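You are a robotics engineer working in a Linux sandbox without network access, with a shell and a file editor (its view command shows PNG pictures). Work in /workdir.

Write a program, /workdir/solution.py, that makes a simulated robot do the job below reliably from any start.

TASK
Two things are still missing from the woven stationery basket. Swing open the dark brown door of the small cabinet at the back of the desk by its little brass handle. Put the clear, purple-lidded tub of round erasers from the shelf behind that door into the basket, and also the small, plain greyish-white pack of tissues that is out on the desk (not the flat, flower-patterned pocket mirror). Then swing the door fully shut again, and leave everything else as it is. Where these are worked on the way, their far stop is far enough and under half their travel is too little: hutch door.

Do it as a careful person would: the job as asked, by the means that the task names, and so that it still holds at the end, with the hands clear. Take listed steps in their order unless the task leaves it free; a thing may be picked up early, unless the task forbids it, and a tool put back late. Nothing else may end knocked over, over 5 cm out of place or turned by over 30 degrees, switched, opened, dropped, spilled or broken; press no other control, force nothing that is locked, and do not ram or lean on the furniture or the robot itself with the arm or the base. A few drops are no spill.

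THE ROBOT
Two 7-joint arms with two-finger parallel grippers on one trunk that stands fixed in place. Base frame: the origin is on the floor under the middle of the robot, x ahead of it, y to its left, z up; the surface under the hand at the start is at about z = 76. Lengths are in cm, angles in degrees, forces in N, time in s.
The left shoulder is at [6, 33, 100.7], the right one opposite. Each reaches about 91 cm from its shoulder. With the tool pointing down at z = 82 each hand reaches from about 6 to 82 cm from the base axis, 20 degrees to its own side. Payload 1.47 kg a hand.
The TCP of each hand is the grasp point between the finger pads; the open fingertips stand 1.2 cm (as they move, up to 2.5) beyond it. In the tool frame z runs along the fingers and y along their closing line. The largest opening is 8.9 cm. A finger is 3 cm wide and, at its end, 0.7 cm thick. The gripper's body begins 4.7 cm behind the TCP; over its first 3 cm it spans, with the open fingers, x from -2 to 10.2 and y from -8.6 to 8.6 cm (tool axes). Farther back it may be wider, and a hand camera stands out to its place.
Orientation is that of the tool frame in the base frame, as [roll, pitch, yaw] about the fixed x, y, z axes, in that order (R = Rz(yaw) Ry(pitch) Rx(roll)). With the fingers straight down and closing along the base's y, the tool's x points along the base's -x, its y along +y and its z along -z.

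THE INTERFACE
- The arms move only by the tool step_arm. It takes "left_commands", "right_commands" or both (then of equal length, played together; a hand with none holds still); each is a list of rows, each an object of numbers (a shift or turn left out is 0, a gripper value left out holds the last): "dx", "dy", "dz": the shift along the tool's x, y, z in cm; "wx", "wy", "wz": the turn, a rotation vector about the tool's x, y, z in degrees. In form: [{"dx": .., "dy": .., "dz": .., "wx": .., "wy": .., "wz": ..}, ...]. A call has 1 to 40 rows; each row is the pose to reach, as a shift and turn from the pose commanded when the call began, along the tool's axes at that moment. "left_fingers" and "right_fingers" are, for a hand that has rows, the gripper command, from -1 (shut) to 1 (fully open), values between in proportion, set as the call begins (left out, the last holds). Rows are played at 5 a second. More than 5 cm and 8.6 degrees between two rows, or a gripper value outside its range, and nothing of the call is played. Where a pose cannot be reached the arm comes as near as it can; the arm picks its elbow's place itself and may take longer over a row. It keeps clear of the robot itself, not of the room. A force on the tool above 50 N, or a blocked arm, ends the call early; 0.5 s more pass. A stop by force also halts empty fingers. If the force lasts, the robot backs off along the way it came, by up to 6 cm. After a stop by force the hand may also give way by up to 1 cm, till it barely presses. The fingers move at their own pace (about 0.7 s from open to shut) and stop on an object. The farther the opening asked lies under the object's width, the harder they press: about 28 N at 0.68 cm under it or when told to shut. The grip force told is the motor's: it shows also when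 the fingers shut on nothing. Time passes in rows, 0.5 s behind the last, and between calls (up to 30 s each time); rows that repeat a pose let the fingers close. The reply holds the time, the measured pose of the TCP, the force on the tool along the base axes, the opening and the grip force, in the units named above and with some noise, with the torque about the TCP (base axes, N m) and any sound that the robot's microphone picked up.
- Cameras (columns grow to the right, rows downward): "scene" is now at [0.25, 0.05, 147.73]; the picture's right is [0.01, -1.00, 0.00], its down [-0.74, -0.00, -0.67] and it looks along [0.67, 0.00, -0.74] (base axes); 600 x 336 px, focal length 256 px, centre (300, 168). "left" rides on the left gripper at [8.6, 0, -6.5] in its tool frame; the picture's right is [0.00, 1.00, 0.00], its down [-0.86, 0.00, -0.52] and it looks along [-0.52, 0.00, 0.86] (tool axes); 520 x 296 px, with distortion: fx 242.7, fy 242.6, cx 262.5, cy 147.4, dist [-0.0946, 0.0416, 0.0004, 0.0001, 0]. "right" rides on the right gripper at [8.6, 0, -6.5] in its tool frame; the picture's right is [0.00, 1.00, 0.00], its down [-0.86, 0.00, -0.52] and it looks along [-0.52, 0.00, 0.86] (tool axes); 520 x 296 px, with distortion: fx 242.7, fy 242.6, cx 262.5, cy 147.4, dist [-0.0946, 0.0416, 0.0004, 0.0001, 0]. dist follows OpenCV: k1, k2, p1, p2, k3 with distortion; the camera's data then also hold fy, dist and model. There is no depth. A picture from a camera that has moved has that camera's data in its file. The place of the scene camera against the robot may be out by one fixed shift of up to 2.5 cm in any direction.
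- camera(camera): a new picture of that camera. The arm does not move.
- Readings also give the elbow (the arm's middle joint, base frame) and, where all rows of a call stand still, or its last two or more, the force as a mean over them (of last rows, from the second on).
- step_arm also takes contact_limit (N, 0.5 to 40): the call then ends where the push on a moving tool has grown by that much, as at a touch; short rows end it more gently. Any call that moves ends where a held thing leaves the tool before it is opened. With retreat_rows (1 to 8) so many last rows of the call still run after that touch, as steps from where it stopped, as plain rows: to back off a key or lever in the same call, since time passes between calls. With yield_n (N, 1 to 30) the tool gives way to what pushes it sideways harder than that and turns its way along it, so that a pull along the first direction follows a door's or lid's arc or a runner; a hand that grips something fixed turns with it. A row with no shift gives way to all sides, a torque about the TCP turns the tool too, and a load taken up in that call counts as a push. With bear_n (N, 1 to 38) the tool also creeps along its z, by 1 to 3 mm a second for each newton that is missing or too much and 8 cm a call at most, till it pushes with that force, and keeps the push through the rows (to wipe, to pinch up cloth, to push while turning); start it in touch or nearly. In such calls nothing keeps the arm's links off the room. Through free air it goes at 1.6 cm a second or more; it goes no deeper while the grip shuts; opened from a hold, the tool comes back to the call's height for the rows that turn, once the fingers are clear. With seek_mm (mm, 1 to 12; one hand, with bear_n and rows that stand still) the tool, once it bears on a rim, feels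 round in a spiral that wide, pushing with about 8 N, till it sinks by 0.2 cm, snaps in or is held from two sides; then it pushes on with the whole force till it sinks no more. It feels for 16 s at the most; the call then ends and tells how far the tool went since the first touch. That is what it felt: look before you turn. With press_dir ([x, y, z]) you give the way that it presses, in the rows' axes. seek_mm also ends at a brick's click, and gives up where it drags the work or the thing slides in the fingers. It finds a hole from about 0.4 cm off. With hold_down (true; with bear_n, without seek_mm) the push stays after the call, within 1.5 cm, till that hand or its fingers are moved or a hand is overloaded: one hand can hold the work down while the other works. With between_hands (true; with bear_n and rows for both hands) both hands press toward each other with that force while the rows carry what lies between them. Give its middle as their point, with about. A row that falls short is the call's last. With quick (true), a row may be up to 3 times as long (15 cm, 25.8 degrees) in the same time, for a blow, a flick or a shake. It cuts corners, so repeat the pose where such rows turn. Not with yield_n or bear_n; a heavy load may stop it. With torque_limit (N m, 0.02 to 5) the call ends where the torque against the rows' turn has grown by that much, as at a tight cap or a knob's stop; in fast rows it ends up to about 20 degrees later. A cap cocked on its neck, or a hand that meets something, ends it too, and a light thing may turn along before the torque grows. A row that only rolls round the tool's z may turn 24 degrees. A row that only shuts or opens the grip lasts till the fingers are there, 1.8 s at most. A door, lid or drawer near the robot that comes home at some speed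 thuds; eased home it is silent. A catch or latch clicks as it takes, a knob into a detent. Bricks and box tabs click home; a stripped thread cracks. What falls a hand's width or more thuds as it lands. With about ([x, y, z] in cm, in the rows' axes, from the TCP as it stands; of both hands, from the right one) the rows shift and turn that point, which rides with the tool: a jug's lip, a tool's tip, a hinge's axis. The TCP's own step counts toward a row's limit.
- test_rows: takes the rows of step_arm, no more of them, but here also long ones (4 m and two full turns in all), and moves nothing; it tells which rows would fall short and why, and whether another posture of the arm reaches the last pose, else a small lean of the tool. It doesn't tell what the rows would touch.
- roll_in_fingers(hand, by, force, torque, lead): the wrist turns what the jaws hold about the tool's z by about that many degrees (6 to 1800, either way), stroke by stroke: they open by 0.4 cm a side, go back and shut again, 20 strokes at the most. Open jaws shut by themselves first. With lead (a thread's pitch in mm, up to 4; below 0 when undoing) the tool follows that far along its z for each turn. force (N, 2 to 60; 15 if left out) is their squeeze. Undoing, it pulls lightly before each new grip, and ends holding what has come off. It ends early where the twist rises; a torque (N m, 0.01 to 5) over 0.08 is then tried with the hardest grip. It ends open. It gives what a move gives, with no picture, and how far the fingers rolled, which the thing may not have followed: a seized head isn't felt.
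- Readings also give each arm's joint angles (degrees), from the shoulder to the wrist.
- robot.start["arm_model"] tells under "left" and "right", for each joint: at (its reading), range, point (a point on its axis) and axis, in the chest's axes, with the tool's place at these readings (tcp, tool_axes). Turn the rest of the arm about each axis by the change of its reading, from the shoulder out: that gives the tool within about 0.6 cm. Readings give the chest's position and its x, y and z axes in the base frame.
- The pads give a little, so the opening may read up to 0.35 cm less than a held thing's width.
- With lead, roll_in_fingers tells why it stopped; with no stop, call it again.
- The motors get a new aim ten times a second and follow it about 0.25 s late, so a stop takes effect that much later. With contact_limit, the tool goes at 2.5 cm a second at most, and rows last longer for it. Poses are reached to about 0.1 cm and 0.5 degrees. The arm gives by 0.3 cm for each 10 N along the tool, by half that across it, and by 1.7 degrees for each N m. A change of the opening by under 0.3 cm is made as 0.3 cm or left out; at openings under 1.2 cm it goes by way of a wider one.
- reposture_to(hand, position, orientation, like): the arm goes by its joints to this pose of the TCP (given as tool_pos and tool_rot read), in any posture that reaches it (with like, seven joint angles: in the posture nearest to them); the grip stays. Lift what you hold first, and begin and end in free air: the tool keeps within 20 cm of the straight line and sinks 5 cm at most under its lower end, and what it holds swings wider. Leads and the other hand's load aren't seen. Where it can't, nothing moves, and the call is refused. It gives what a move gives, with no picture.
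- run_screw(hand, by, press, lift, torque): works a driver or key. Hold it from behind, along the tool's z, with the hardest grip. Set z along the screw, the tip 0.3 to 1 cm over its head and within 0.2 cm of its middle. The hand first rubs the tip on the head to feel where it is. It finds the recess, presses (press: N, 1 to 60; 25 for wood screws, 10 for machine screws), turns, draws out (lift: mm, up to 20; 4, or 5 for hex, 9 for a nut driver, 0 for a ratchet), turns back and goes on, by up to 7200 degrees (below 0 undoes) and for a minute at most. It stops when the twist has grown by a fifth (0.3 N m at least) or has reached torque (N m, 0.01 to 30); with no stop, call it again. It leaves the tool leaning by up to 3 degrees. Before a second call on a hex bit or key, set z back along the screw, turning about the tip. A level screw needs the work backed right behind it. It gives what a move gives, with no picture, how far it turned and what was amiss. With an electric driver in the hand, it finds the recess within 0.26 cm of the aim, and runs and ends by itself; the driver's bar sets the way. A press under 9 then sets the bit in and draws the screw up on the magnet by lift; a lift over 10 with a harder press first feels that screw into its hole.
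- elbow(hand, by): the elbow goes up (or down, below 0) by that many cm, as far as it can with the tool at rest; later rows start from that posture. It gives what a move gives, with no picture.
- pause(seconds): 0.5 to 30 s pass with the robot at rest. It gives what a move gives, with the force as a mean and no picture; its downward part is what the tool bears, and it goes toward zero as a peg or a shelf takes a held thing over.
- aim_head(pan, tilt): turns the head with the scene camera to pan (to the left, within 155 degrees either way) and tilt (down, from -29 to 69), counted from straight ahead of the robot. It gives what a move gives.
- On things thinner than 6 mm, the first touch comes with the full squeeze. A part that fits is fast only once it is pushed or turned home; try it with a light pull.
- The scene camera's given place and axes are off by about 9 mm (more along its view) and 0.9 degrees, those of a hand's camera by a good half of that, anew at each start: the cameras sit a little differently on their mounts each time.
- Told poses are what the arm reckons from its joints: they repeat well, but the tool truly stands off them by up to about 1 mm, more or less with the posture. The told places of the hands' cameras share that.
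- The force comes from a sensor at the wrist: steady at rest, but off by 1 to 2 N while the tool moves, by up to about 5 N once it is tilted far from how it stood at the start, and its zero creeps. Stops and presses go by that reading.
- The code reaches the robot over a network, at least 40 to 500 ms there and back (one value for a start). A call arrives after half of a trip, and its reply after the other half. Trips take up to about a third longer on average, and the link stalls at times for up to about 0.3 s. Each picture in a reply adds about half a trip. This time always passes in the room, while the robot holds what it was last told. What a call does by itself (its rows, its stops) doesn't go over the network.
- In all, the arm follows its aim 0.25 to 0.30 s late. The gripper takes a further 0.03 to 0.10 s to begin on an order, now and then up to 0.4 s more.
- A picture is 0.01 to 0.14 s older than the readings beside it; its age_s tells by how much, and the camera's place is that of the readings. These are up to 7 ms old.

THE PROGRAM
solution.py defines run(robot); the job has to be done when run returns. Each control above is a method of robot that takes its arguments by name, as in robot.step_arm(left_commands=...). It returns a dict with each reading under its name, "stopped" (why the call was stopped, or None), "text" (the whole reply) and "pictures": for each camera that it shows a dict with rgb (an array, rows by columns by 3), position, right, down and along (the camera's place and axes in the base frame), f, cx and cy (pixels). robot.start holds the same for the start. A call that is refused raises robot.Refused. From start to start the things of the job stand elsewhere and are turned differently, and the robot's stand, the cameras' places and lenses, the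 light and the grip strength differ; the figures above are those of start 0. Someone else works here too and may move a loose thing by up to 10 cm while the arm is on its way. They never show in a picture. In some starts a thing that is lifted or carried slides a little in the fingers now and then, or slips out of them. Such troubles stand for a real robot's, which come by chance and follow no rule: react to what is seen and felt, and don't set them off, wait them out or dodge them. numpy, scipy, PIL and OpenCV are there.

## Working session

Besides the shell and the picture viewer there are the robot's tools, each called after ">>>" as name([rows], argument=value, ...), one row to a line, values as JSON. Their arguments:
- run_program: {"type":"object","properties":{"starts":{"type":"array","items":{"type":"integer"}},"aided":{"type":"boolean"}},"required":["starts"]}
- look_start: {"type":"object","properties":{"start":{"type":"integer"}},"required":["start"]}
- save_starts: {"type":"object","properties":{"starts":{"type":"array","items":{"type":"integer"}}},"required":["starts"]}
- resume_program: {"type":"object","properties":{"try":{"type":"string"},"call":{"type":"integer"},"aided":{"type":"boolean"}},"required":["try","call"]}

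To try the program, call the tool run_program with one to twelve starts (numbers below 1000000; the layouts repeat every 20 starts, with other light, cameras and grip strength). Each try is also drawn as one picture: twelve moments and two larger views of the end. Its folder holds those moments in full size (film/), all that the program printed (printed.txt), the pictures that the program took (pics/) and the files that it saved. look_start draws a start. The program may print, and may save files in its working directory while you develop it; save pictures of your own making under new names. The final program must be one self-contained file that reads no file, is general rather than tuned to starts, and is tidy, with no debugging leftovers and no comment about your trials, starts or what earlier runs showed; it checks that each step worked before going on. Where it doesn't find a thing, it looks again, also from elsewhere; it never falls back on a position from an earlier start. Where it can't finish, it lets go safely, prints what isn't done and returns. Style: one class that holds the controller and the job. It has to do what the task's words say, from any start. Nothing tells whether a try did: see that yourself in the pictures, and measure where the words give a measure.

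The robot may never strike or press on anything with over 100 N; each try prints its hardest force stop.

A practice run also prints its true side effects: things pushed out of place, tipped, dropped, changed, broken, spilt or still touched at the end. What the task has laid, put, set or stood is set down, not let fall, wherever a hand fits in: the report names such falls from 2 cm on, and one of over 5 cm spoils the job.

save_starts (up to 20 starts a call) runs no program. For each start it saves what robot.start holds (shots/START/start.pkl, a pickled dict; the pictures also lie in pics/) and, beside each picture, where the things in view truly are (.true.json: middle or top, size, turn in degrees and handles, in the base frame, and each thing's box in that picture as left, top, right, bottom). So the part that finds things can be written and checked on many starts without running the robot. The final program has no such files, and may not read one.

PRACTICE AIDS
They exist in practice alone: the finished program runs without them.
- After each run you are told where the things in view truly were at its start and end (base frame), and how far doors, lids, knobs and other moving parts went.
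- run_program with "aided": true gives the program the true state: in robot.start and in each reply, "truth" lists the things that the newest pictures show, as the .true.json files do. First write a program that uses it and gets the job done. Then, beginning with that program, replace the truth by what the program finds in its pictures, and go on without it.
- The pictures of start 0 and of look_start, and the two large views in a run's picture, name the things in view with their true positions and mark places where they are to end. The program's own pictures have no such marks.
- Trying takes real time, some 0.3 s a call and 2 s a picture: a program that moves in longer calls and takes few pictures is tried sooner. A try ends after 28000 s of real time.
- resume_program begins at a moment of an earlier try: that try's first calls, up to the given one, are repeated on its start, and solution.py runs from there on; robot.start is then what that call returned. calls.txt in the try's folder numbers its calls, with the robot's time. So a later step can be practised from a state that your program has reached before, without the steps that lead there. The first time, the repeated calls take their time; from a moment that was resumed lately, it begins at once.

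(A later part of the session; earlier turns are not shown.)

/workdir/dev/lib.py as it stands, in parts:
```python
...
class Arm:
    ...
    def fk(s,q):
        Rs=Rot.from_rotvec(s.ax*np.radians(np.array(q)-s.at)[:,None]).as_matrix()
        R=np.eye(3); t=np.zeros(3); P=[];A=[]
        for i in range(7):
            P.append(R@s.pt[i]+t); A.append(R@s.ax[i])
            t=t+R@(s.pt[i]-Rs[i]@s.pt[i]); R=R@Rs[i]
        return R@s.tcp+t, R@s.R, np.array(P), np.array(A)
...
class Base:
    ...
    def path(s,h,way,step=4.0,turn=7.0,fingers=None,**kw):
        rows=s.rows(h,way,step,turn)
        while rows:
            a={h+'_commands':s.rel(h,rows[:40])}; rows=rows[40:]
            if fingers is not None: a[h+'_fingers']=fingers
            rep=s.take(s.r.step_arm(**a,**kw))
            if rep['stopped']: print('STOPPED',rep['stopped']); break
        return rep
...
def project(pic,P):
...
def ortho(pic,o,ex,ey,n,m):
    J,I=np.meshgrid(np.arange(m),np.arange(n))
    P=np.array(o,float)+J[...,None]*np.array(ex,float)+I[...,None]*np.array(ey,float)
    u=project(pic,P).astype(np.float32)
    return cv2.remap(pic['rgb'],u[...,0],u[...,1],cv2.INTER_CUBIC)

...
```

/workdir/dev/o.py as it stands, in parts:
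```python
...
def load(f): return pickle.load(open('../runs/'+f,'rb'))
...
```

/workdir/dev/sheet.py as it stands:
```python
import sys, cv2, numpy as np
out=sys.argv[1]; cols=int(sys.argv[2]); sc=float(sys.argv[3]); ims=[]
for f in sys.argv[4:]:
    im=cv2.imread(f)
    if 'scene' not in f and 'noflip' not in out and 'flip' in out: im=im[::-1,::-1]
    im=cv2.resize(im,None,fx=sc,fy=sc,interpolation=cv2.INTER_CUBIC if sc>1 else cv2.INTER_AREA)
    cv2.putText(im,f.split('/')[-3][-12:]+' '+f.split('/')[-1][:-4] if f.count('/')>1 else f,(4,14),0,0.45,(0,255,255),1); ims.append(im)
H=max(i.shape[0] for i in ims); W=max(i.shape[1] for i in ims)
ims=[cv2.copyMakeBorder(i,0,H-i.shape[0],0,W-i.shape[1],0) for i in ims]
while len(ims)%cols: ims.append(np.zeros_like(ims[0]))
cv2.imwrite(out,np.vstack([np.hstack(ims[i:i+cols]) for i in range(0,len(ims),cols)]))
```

View /workdir/pics/a.png

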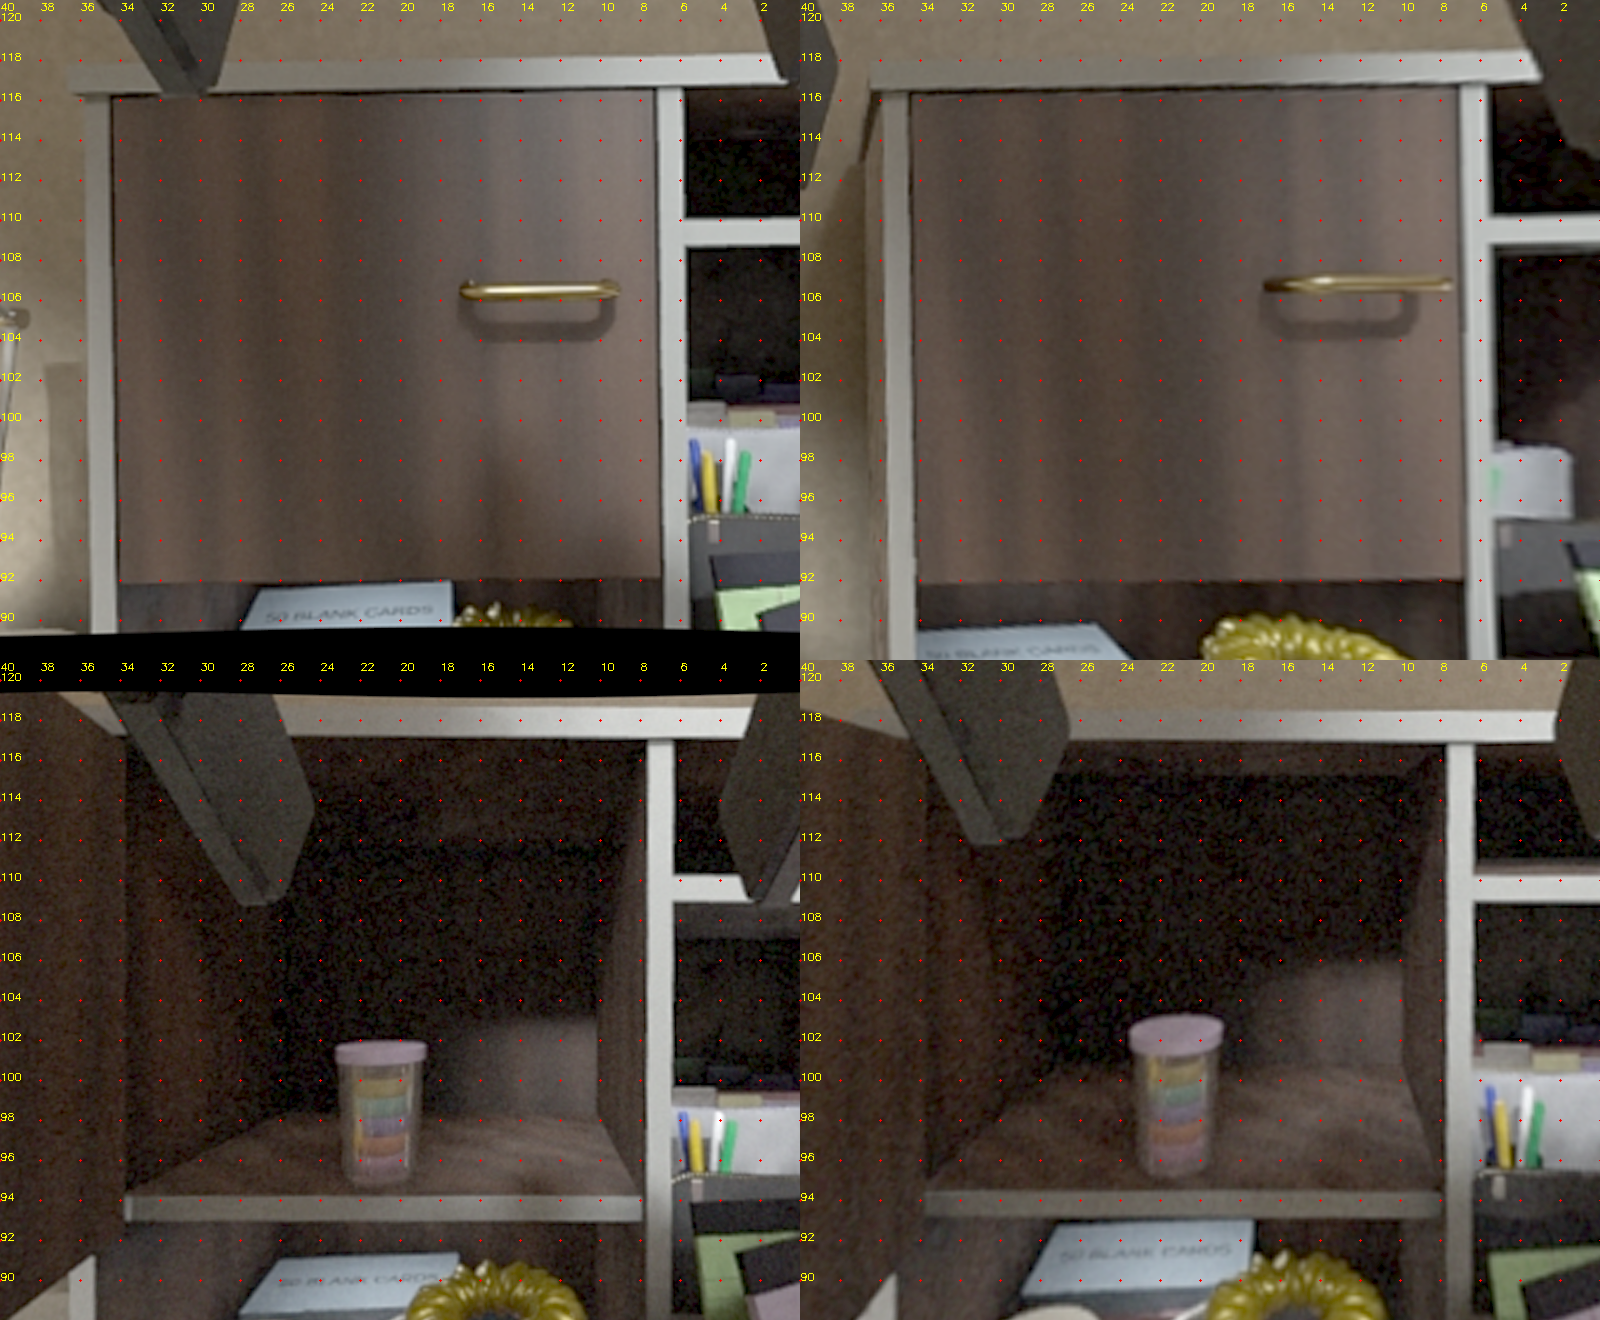

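```bash
cd /workdir && python3 - <<'E'
s=open('dev/sheet.py').read()
s=s.replace("import sys, cv2, numpy as np","import sys, cv2, pickle, numpy as np").replace("    im=cv2.imread(f)\n","    im=cv2.imread(f) if not f.endswith('pkl') else pickle.load(open(f,'rb'))['rgb'][...,::-1].copy()\n")
s=s.replace("f.split('/')[-3][-12:]+' '+f.split('/')[-1][:-4]","(f.split('/')[-2] if f.endswith('pkl') else f.split('/')[-3])[-12:]+' '+f.split('/')[-1][:-4]")
open('dev/sheet.py','w').write(s)
E
python3 dev/sheet.py pics/aflip.png 2 1.7 runs/007_start3/bask0_right.pkl runs/007_start3/bask1_right.pkl runs/008_start17/bask0_right.pkl runs/008_start17/bask1_right.pkl
```

```text
(no output)
```

View /workdir/pics/aflip.png

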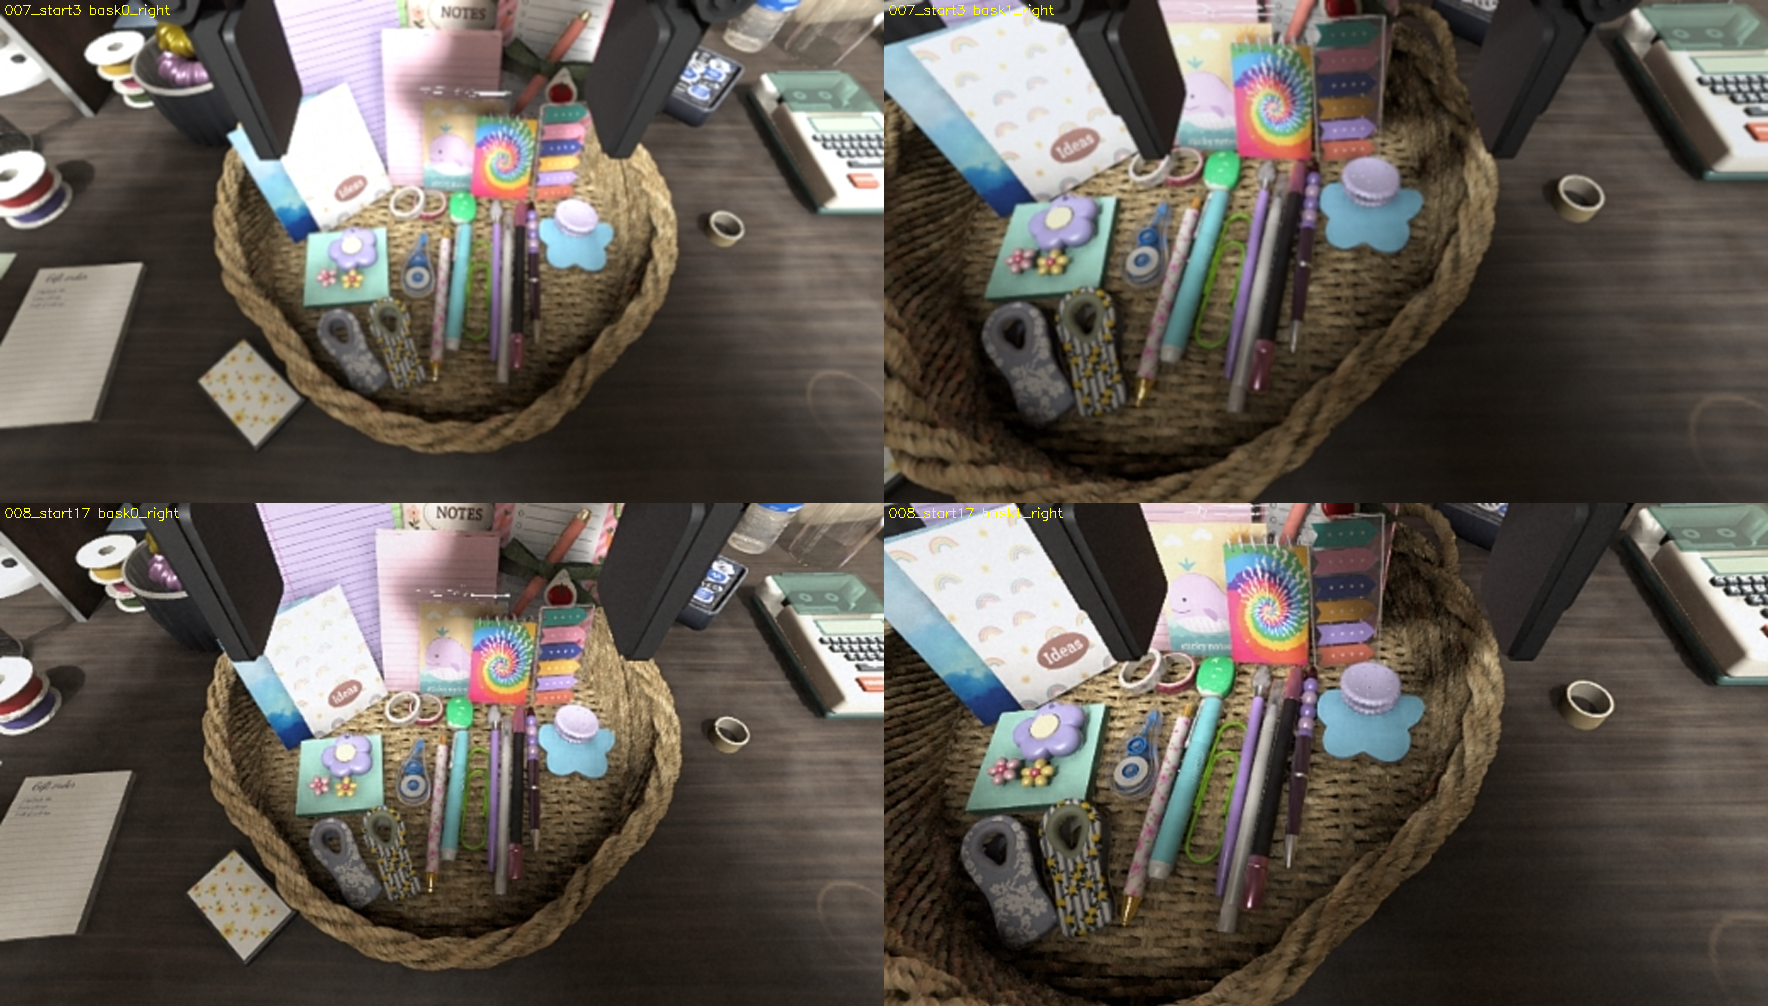

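```bash
cd /workdir && cat > dev/ov.py <<'E'
import sys; sys.path.insert(0,'dev')
from lib import *
def grid(im,x0,y0,s,step=2):
    im=im[...,::-1].copy(); n,m=im.shape[:2]
    for x in range(int(x0-n/s)//step*step,int(x0)+1,step):
        cv2.putText(im,str(x),(0,int((x0-x)*s)+4),0,.4,(0,255,255))
        for y in range(int(y0-m/s)//step*step,int(y0)+1,step):
            cv2.circle(im,(int((y0-y)*s),int((x0-x)*s)),1,(0,0,255),-1)
    for y in range(int(y0-m/s)//step*step,int(y0)+1,step):
        cv2.putText(im,str(y),(int((y0-y)*s)-10,10),0,.4,(0,255,255))
    return im
if __name__=='__main__':
    out,z,x0,y0,w,hh,s=sys.argv[1],*map(float,sys.argv[2:8]); ims=[]
    for f in sys.argv[8:]:
        p=pickle.load(open(f,'rb'))
        ims.append(grid(ortho(p,[x0,y0,z],[0,-1/s,0],[-1/s,0,0],int(hh*s),int(w*s)),x0,y0,s))
    while len(ims)%2: ims.append(0*ims[0])
    cv2.imwrite(out,np.vstack([np.hstack(ims[i:i+2]) for i in range(0,len(ims),2)]))
E
python3 dev/ov.py pics/a.png 77 76 -6 28 26 30 runs/007_start3/bask1_right.pkl runs/008_start17/bask1_right.pkl runs/007_start4/bask1_right.pkl runs/007_start6/bask0_right.pkl; grep -h -i -E "pad|jar|macaron|pen|note" runs/007_start3/printed.txt | head; python3 - <<'E'
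import pickle
p=pickle.load(open('/workdir/runs/007_start3/bask1_right.pkl','rb'))
for t in p['truth']: print({k:v for k,v in t.items() if k!='box'})
E
```

```text
{'name': 'hutch door', 'centre': [89.6, 21.1, 104.5], 'handles': [[86.1, 13.5, 107.0]], 'moves': 'turns', 'axis': [0.0, 0.0, -1.0], 'pivot': [88.9, 34.8, 97.0], 'now': 0.0, 'shut_open': [0.0, 100.0]}
{'name': 'woven basket', 'centre': [68.3, -10.5, 80.9], 'size': [41.1, 39.3, 9.8], 'yaw': -90.0, 'tilt': 0, 'foot_top_z': [76.0, 85.8], 'handles': [[79.8, -28.2, 85.2], [78.5, 8.3, 84.2]]}
{'name': 'mini tissue pack', 'centre': [30.9, 11.7, 79.7], 'size': [5.2, 2.2, 7.5], 'yaw': -103.0, 'tilt': 0, 'foot_top_z': [76.0, 83.5]}
{'name': 'black twin marker', 'centre': [63.6, -17.6, 77.5], 'size': [1.1, 1.1, 15.8], 'yaw': 83.0, 'tilt': 90, 'foot_top_z': [77.0, 78.1]}
{'name': 'white pencil', 'centre': [62.5, -16.3, 77.4], 'size': [0.9, 0.9, 15.9], 'yaw': 83.0, 'tilt': 90, 'foot_top_z': [76.9, 77.8]}
{'name': 'long marker cap', 'centre': [57.1, -16.8, 77.5], 'size': [1.2, 1.2, 2.9], 'yaw': 83.0, 'tilt': 90, 'foot_top_z': [76.9, 78.1]}
{'name': 'lilac crystal pen', 'centre': [60.5, -15.2, 77.4], 'size': [0.7, 0.7, 8.1], 'yaw': 85.0, 'tilt': 89, 'foot_top_z': [76.9, 77.8]}
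{'name': 'beaded pen', 'centre': [65.5, -19.2, 77.5], 'size': [1.0, 1.0, 15.0], 'yaw': 85.0, 'tilt': 90, 'foot_top_z': [76.9, 78.0]}
{'name': 'giant paper clip', 'centre': [63.4, -14.0, 77.1], 'size': [3.1, 10.2, 0.4], 'yaw': -90.0, 'tilt': 0, 'foot_top_z': [76.9, 77.2]}
{'name': 'teal highlighter', 'centre': [62.9, -12.0, 77.6], 'size': [1.3, 1.3, 11.3], 'yaw': 82.0, 'tilt': 90, 'foot_top_z': [76.9, 78.2]}
{'name': 'flower sticky note pad', 'centre': [68.4, -23.8, 77.2], 'size': [7.4, 7.2, 0.6], 'yaw': -90.0, 'tilt': 0, 'foot_top_z': [76.9, 77.5]}
{'name': 'biscuit clip lever', 'centre': [70.4, -23.9, 78.6], 'moves': 'turns', 'axis': [-0.5, -0.87, 0.0], 'pivot': [70.4, -23.9, 78.2], 'now': -0.0, 'shut_open': [0.0, 16.0]}
{'name': 'crystal pen top', 'centre': [69.2, -15.9, 77.5], 'moves': 'turns', 'axis': [1.0, -0.09, 0.02], 'pivot': [63.1, -15.4, 77.4], 'now': -0.0, 'shut_open': [0.0, 180.0]}
{'name': 'floral click pen', 'centre': [61.6, -10.6, 77.4], 'size': [1.2, 1.0, 13.5], 'yaw': 85.0, 'tilt': 90, 'foot_top_z': [76.9, 77.9]}
{'name': 'biscuit shaped clip', 'centre': [70.5, -23.9, 77.9], 'size': [4.1, 4.1, 0.8], 'yaw': 60.0, 'tilt': 0, 'foot_top_z': [77.5, 78.3]}
{'name': 'tomato gift tag', 'centre': [78.4, -21.6, 87.0], 'moves': 'turns', 'axis': [-0.96, 0.29, 0.04], 'pivot': [78.5, -21.4, 88.9], 'now': -0.0, 'shut_open': [-40.0, 40.0]}
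```

View /workdir/pics/a.png

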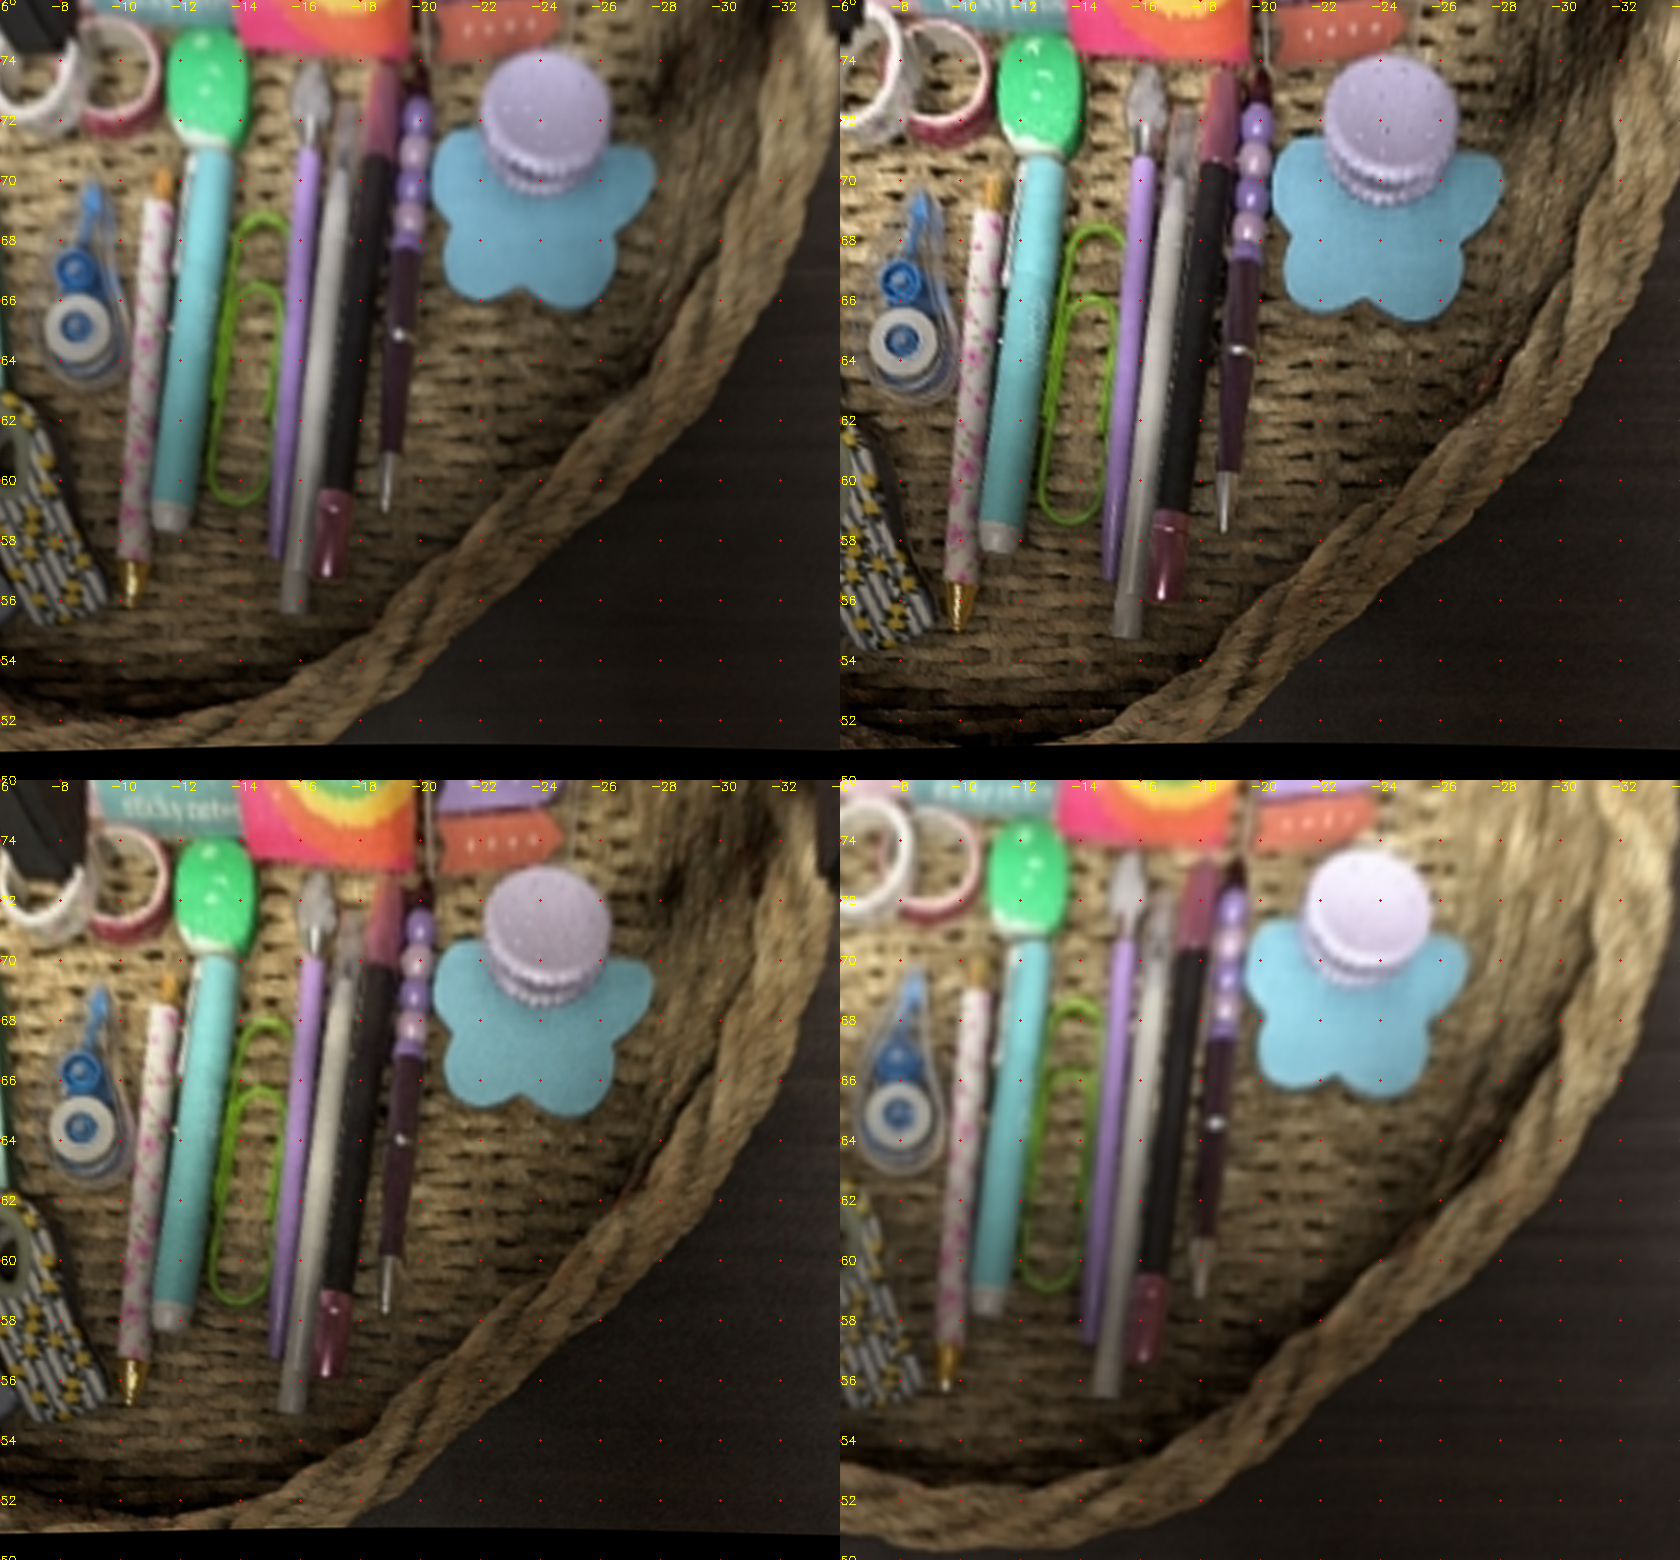

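```bash
cd /workdir && ls runs/005_start5/pics runs/005_start5/film | head -50; python3 dev/sheet.py pics/a.png 2 1.5 runs/005_start5/p13_scene.pkl runs/005_start1/p13_scene.pkl runs/005_start9/p13_scene.pkl runs/005_start5/film/$(ls runs/005_start5/film | tail -2 | head -1); grep TUB runs/007_start{4,11}/printed.txt; python3 - <<'E'
import pickle
s=pickle.load(open('/workdir/shots/0/start.pkl','rb'))
print(s['arm_model'])
E
```

```text
runs/005_start5/film:
00_0s.png
01_5s.png
02_6s.png
03_12s.png
04_18s.png
05_23s.png
06_34s.png
07_38s.png
08_43s.png
09_49s.png
10_52s.png
11_52s.png

runs/005_start5/pics:
000_left.json
000_left.png
000_right.json
000_right.png
000_scene.json
000_scene.png
005_scene.json
005_scene.png
011_left.json
011_left.png
013_left.json
013_left.png
016_left.json
016_left.png
018_left.json
018_left.png
029_left.json
029_left.png
033_left.json
033_left.png
035_scene.json
035_scene.png
041_left.json
041_left.png
043_left.json
043_left.png
045_left.json
045_left.png
048_left.json
048_left.png
056_left.json
056_left.png
057_scene.json
057_scene.png
runs/007_start4/printed.txt:TUB {'name': 'eraser tub', 'centre': [94.0, 21.3, 97.0], 'size': [4.8, 4.7, 7.2], 'yaw': -90.0, 'tilt': 0, 'foot_top_z': [93.3, 100.6]} [ 88.9  34.8 107. ]
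runs/007_start11/printed.txt:TUB None [ 88.9  34.8 107. ]
{'left': {'at': [62.66, -35.18, -22.32, 103.62, -13.29, 108.94, -140.27], 'range': [[-175.0, 175.0], [-116.0, 118.0], [-175.0, 175.0], [-3.0, 181.0], [-175.0, 175.0], [-95.0, 178.0], [-175.0, 175.0]], 'point': [[6.0, 33.0, 0.0], [6.0, 33.0, 0.0], [-1.75, 48.0, 23.95], [1.84, 45.39, 26.75], [26.02, 27.65, 45.02], [26.02, 27.65, 45.02], [31.86, 22.78, 35.33]], 'axis': [[0.0, 0.0, -1.0], [0.8883, 0.4592, 0.0], [0.2646, -0.5119, -0.8173], [0.6793, 0.7005, -0.2188], [-0.7276, 0.6038, -0.3255], [0.639, 0.7692, -0.0016], [0.0002, 0.0018, 1.0]], 'slides': [False, False, False, False, False, False, False], 'tcp': [31.86, 22.75, 20.35], 'tool_axes': [[-1.0, -0.0002, 0.0002], [-0.0002, 1.0, -0.0018], [-0.0002, -0.0018, -1.0]]}, 'right': {'at': [45.65, -6.24, 0.29, 68.78, 0.01, 117.5, -134.06], 'range': [[-175.0, 175.0], [-116.0, 118.0], [-175.0, 175.0], [-3.0, 181.0], [-175.0, 175.0], [-95.0, 178.0], [-175.0, 175.0]], 'point': [[6.0, -33.0, 0.0], [6.0, -33.0, 0.0], [3.77, -35.28, 29.13], [7.4, -31.53, 29.7], [26.04, -12.25, 52.37], [26.04, -12.25, 52.37], [31.33, -6.8, 42.66]], 'axis': [[0.0, 0.0, 1.0], [-0.715, 0.6991, 0.0], [-0.076, -0.0777, 0.9941], [-0.7185, 0.6955, -0.0005], [0.6169, 0.6378, 0.4612], [-0.7186, 0.6954, -0.0004], [-0.0001, -0.0007, -1.0]], 'slides': [False, False, False, False, False, False, False], 'tcp': [31.33, -6.81, 27.68], 'tool_axes': [[-1.0, 0.0001, 0.0001], [0.0001, 1.0, -0.0007], [-0.0001, -0.0007, -1.0]]}}
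```

View /workdir/pics/a.png

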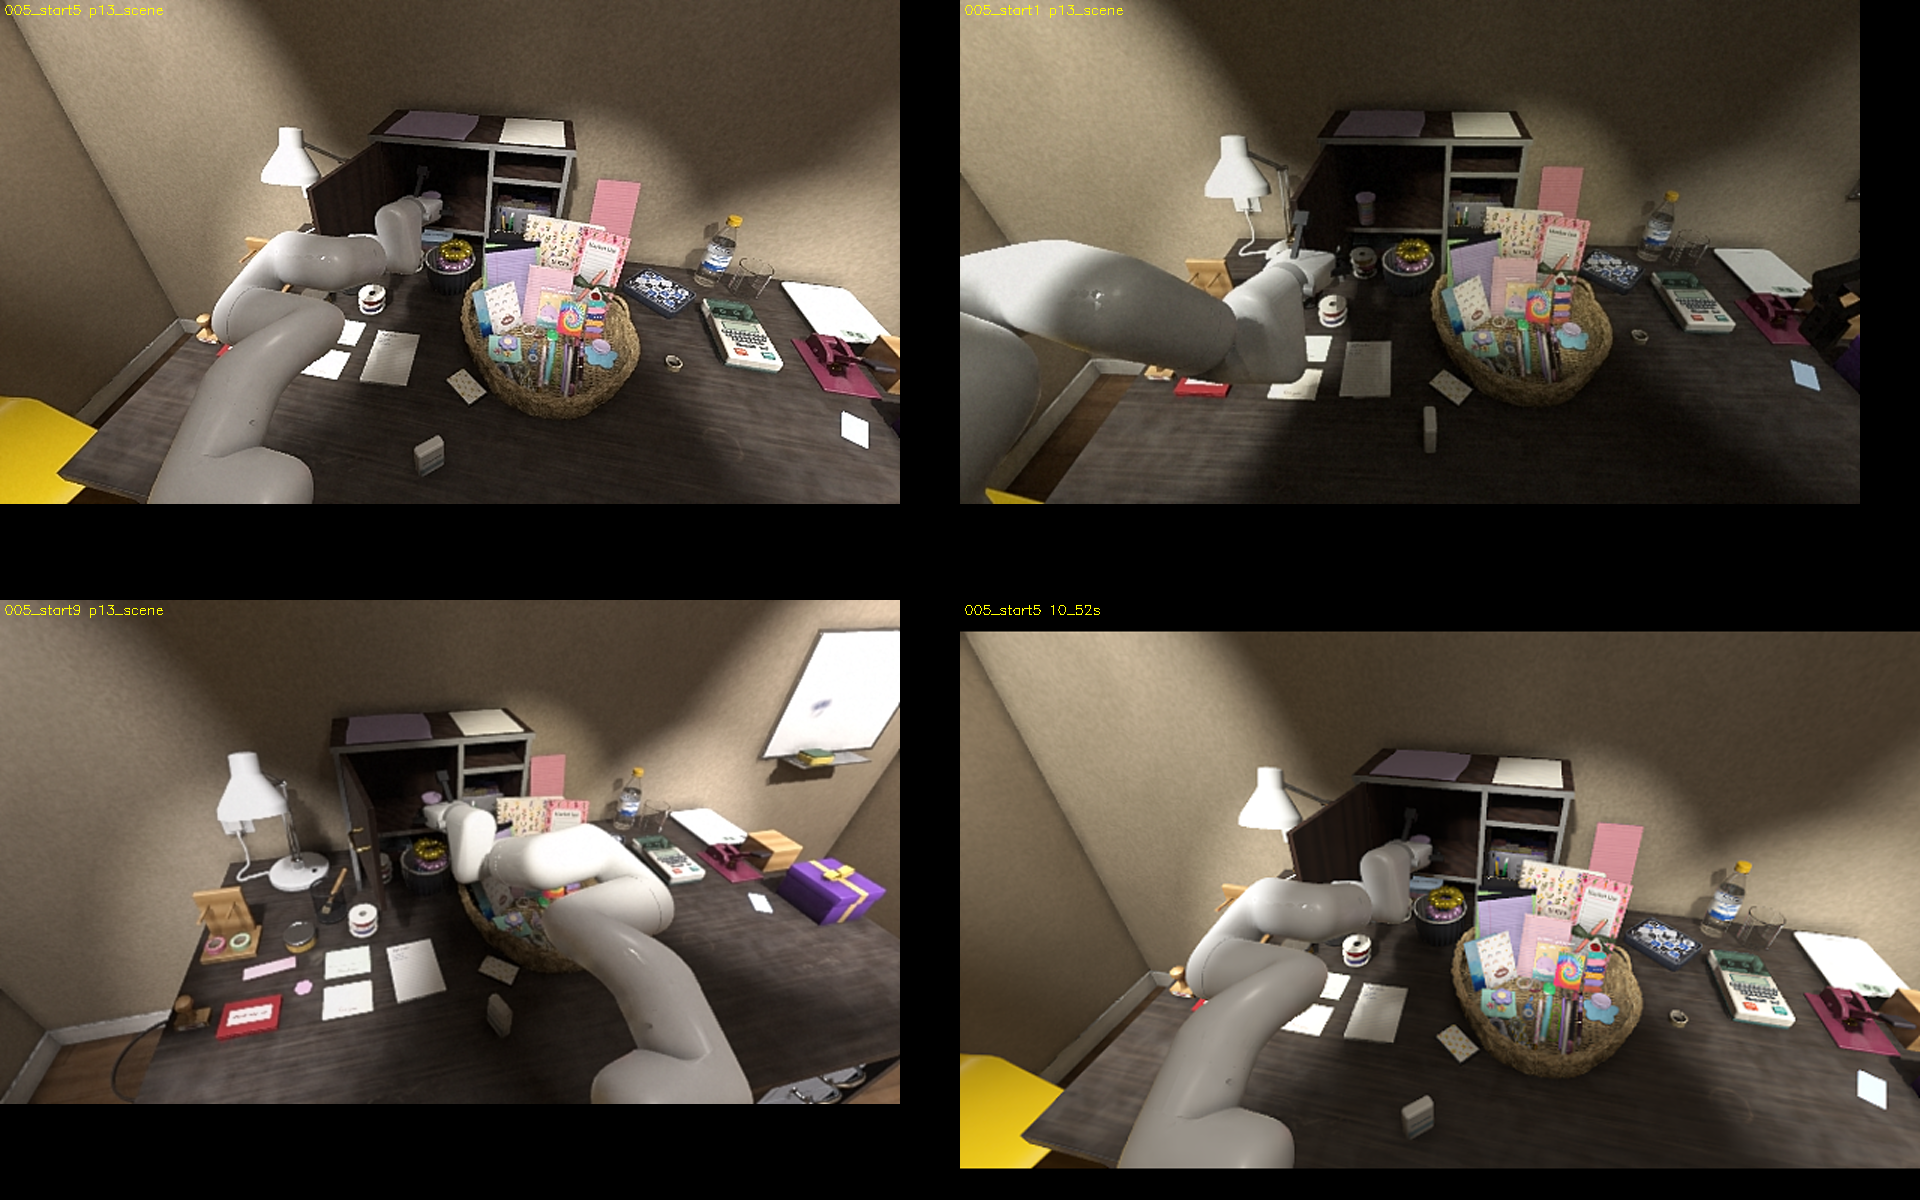

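```bash
cd /workdir && cat > dev/dog.py <<'E'
import sys; sys.path.insert(0,'dev')
from lib import *
ims=[]
for n,h,f in((5,'left','runs/005_start5/p13_scene.pkl'),(1,'left','runs/005_start1/p13_scene.pkl'),(9,'right','runs/005_start9/p13_scene.pkl'),(1,'left','runs/009_start1/arm3_scene.pkl')):
    st=pickle.load(open(f'shots/{n}/start.pkl','rb')); a=Arm(st['arm_model'][h],np.array(st['chest position']))
    p=pickle.load(open(f,'rb')); q=p['last'][h+'_joint angles']; print(q)
    t,R,P,A=a.fk(q); sg=1 if h=='left' else -1
    im=cv2.resize(p['rgb'][...,::-1],None,fx=3,fy=3,interpolation=cv2.INTER_CUBIC)
    back=A[4]*np.sign(A[4]@(P[3]-P[4]))
    def c(X,r,col):
        u=project(p,X[None])[0]*3+1; cv2.circle(im,tuple(u.astype(int)),int(3*r*p['f']/((X-p['position'])@p['along'])),col,1)
    c(P[4],4.5,(0,0,255)); c(P[4]+sg*6*A[5],4.5,(0,255,0)); c(P[4]+sg*6*A[5]+10*back,4.5,(0,255,0)); c(P[4]+20*back,5,(0,255,255)); c(P[3],5,(255,0,0)); c(t,1,(0,0,255)); c(t-24.7*R[:,2],4.5,(255,0,255))
    u=project(p,P[4][None])[0]*3; x0=int(np.clip(u[0]-450,0,900)); y0=int(np.clip(u[1]-300,0,400))
    ims.append(im[y0:y0+600,x0:x0+900])
cv2.imwrite('pics/a.png',np.vstack([np.hstack(ims[:2]),np.hstack(ims[2:])]))
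E
python3 dev/dog.py
```

```text
[3.1, 59.6, 0.5, 61.6, 0.4, -11.4, -0.9]
[16.3, 7.2, 0.3, 141.4, 15.8, -40.3, -9.9]
[12.6, 54.6, -2.6, 70.1, 2.1, -14.5, 0.2]
[25.2, 8.4, -13.8, 116.3, 131.7, 47.1, -140.2]
```

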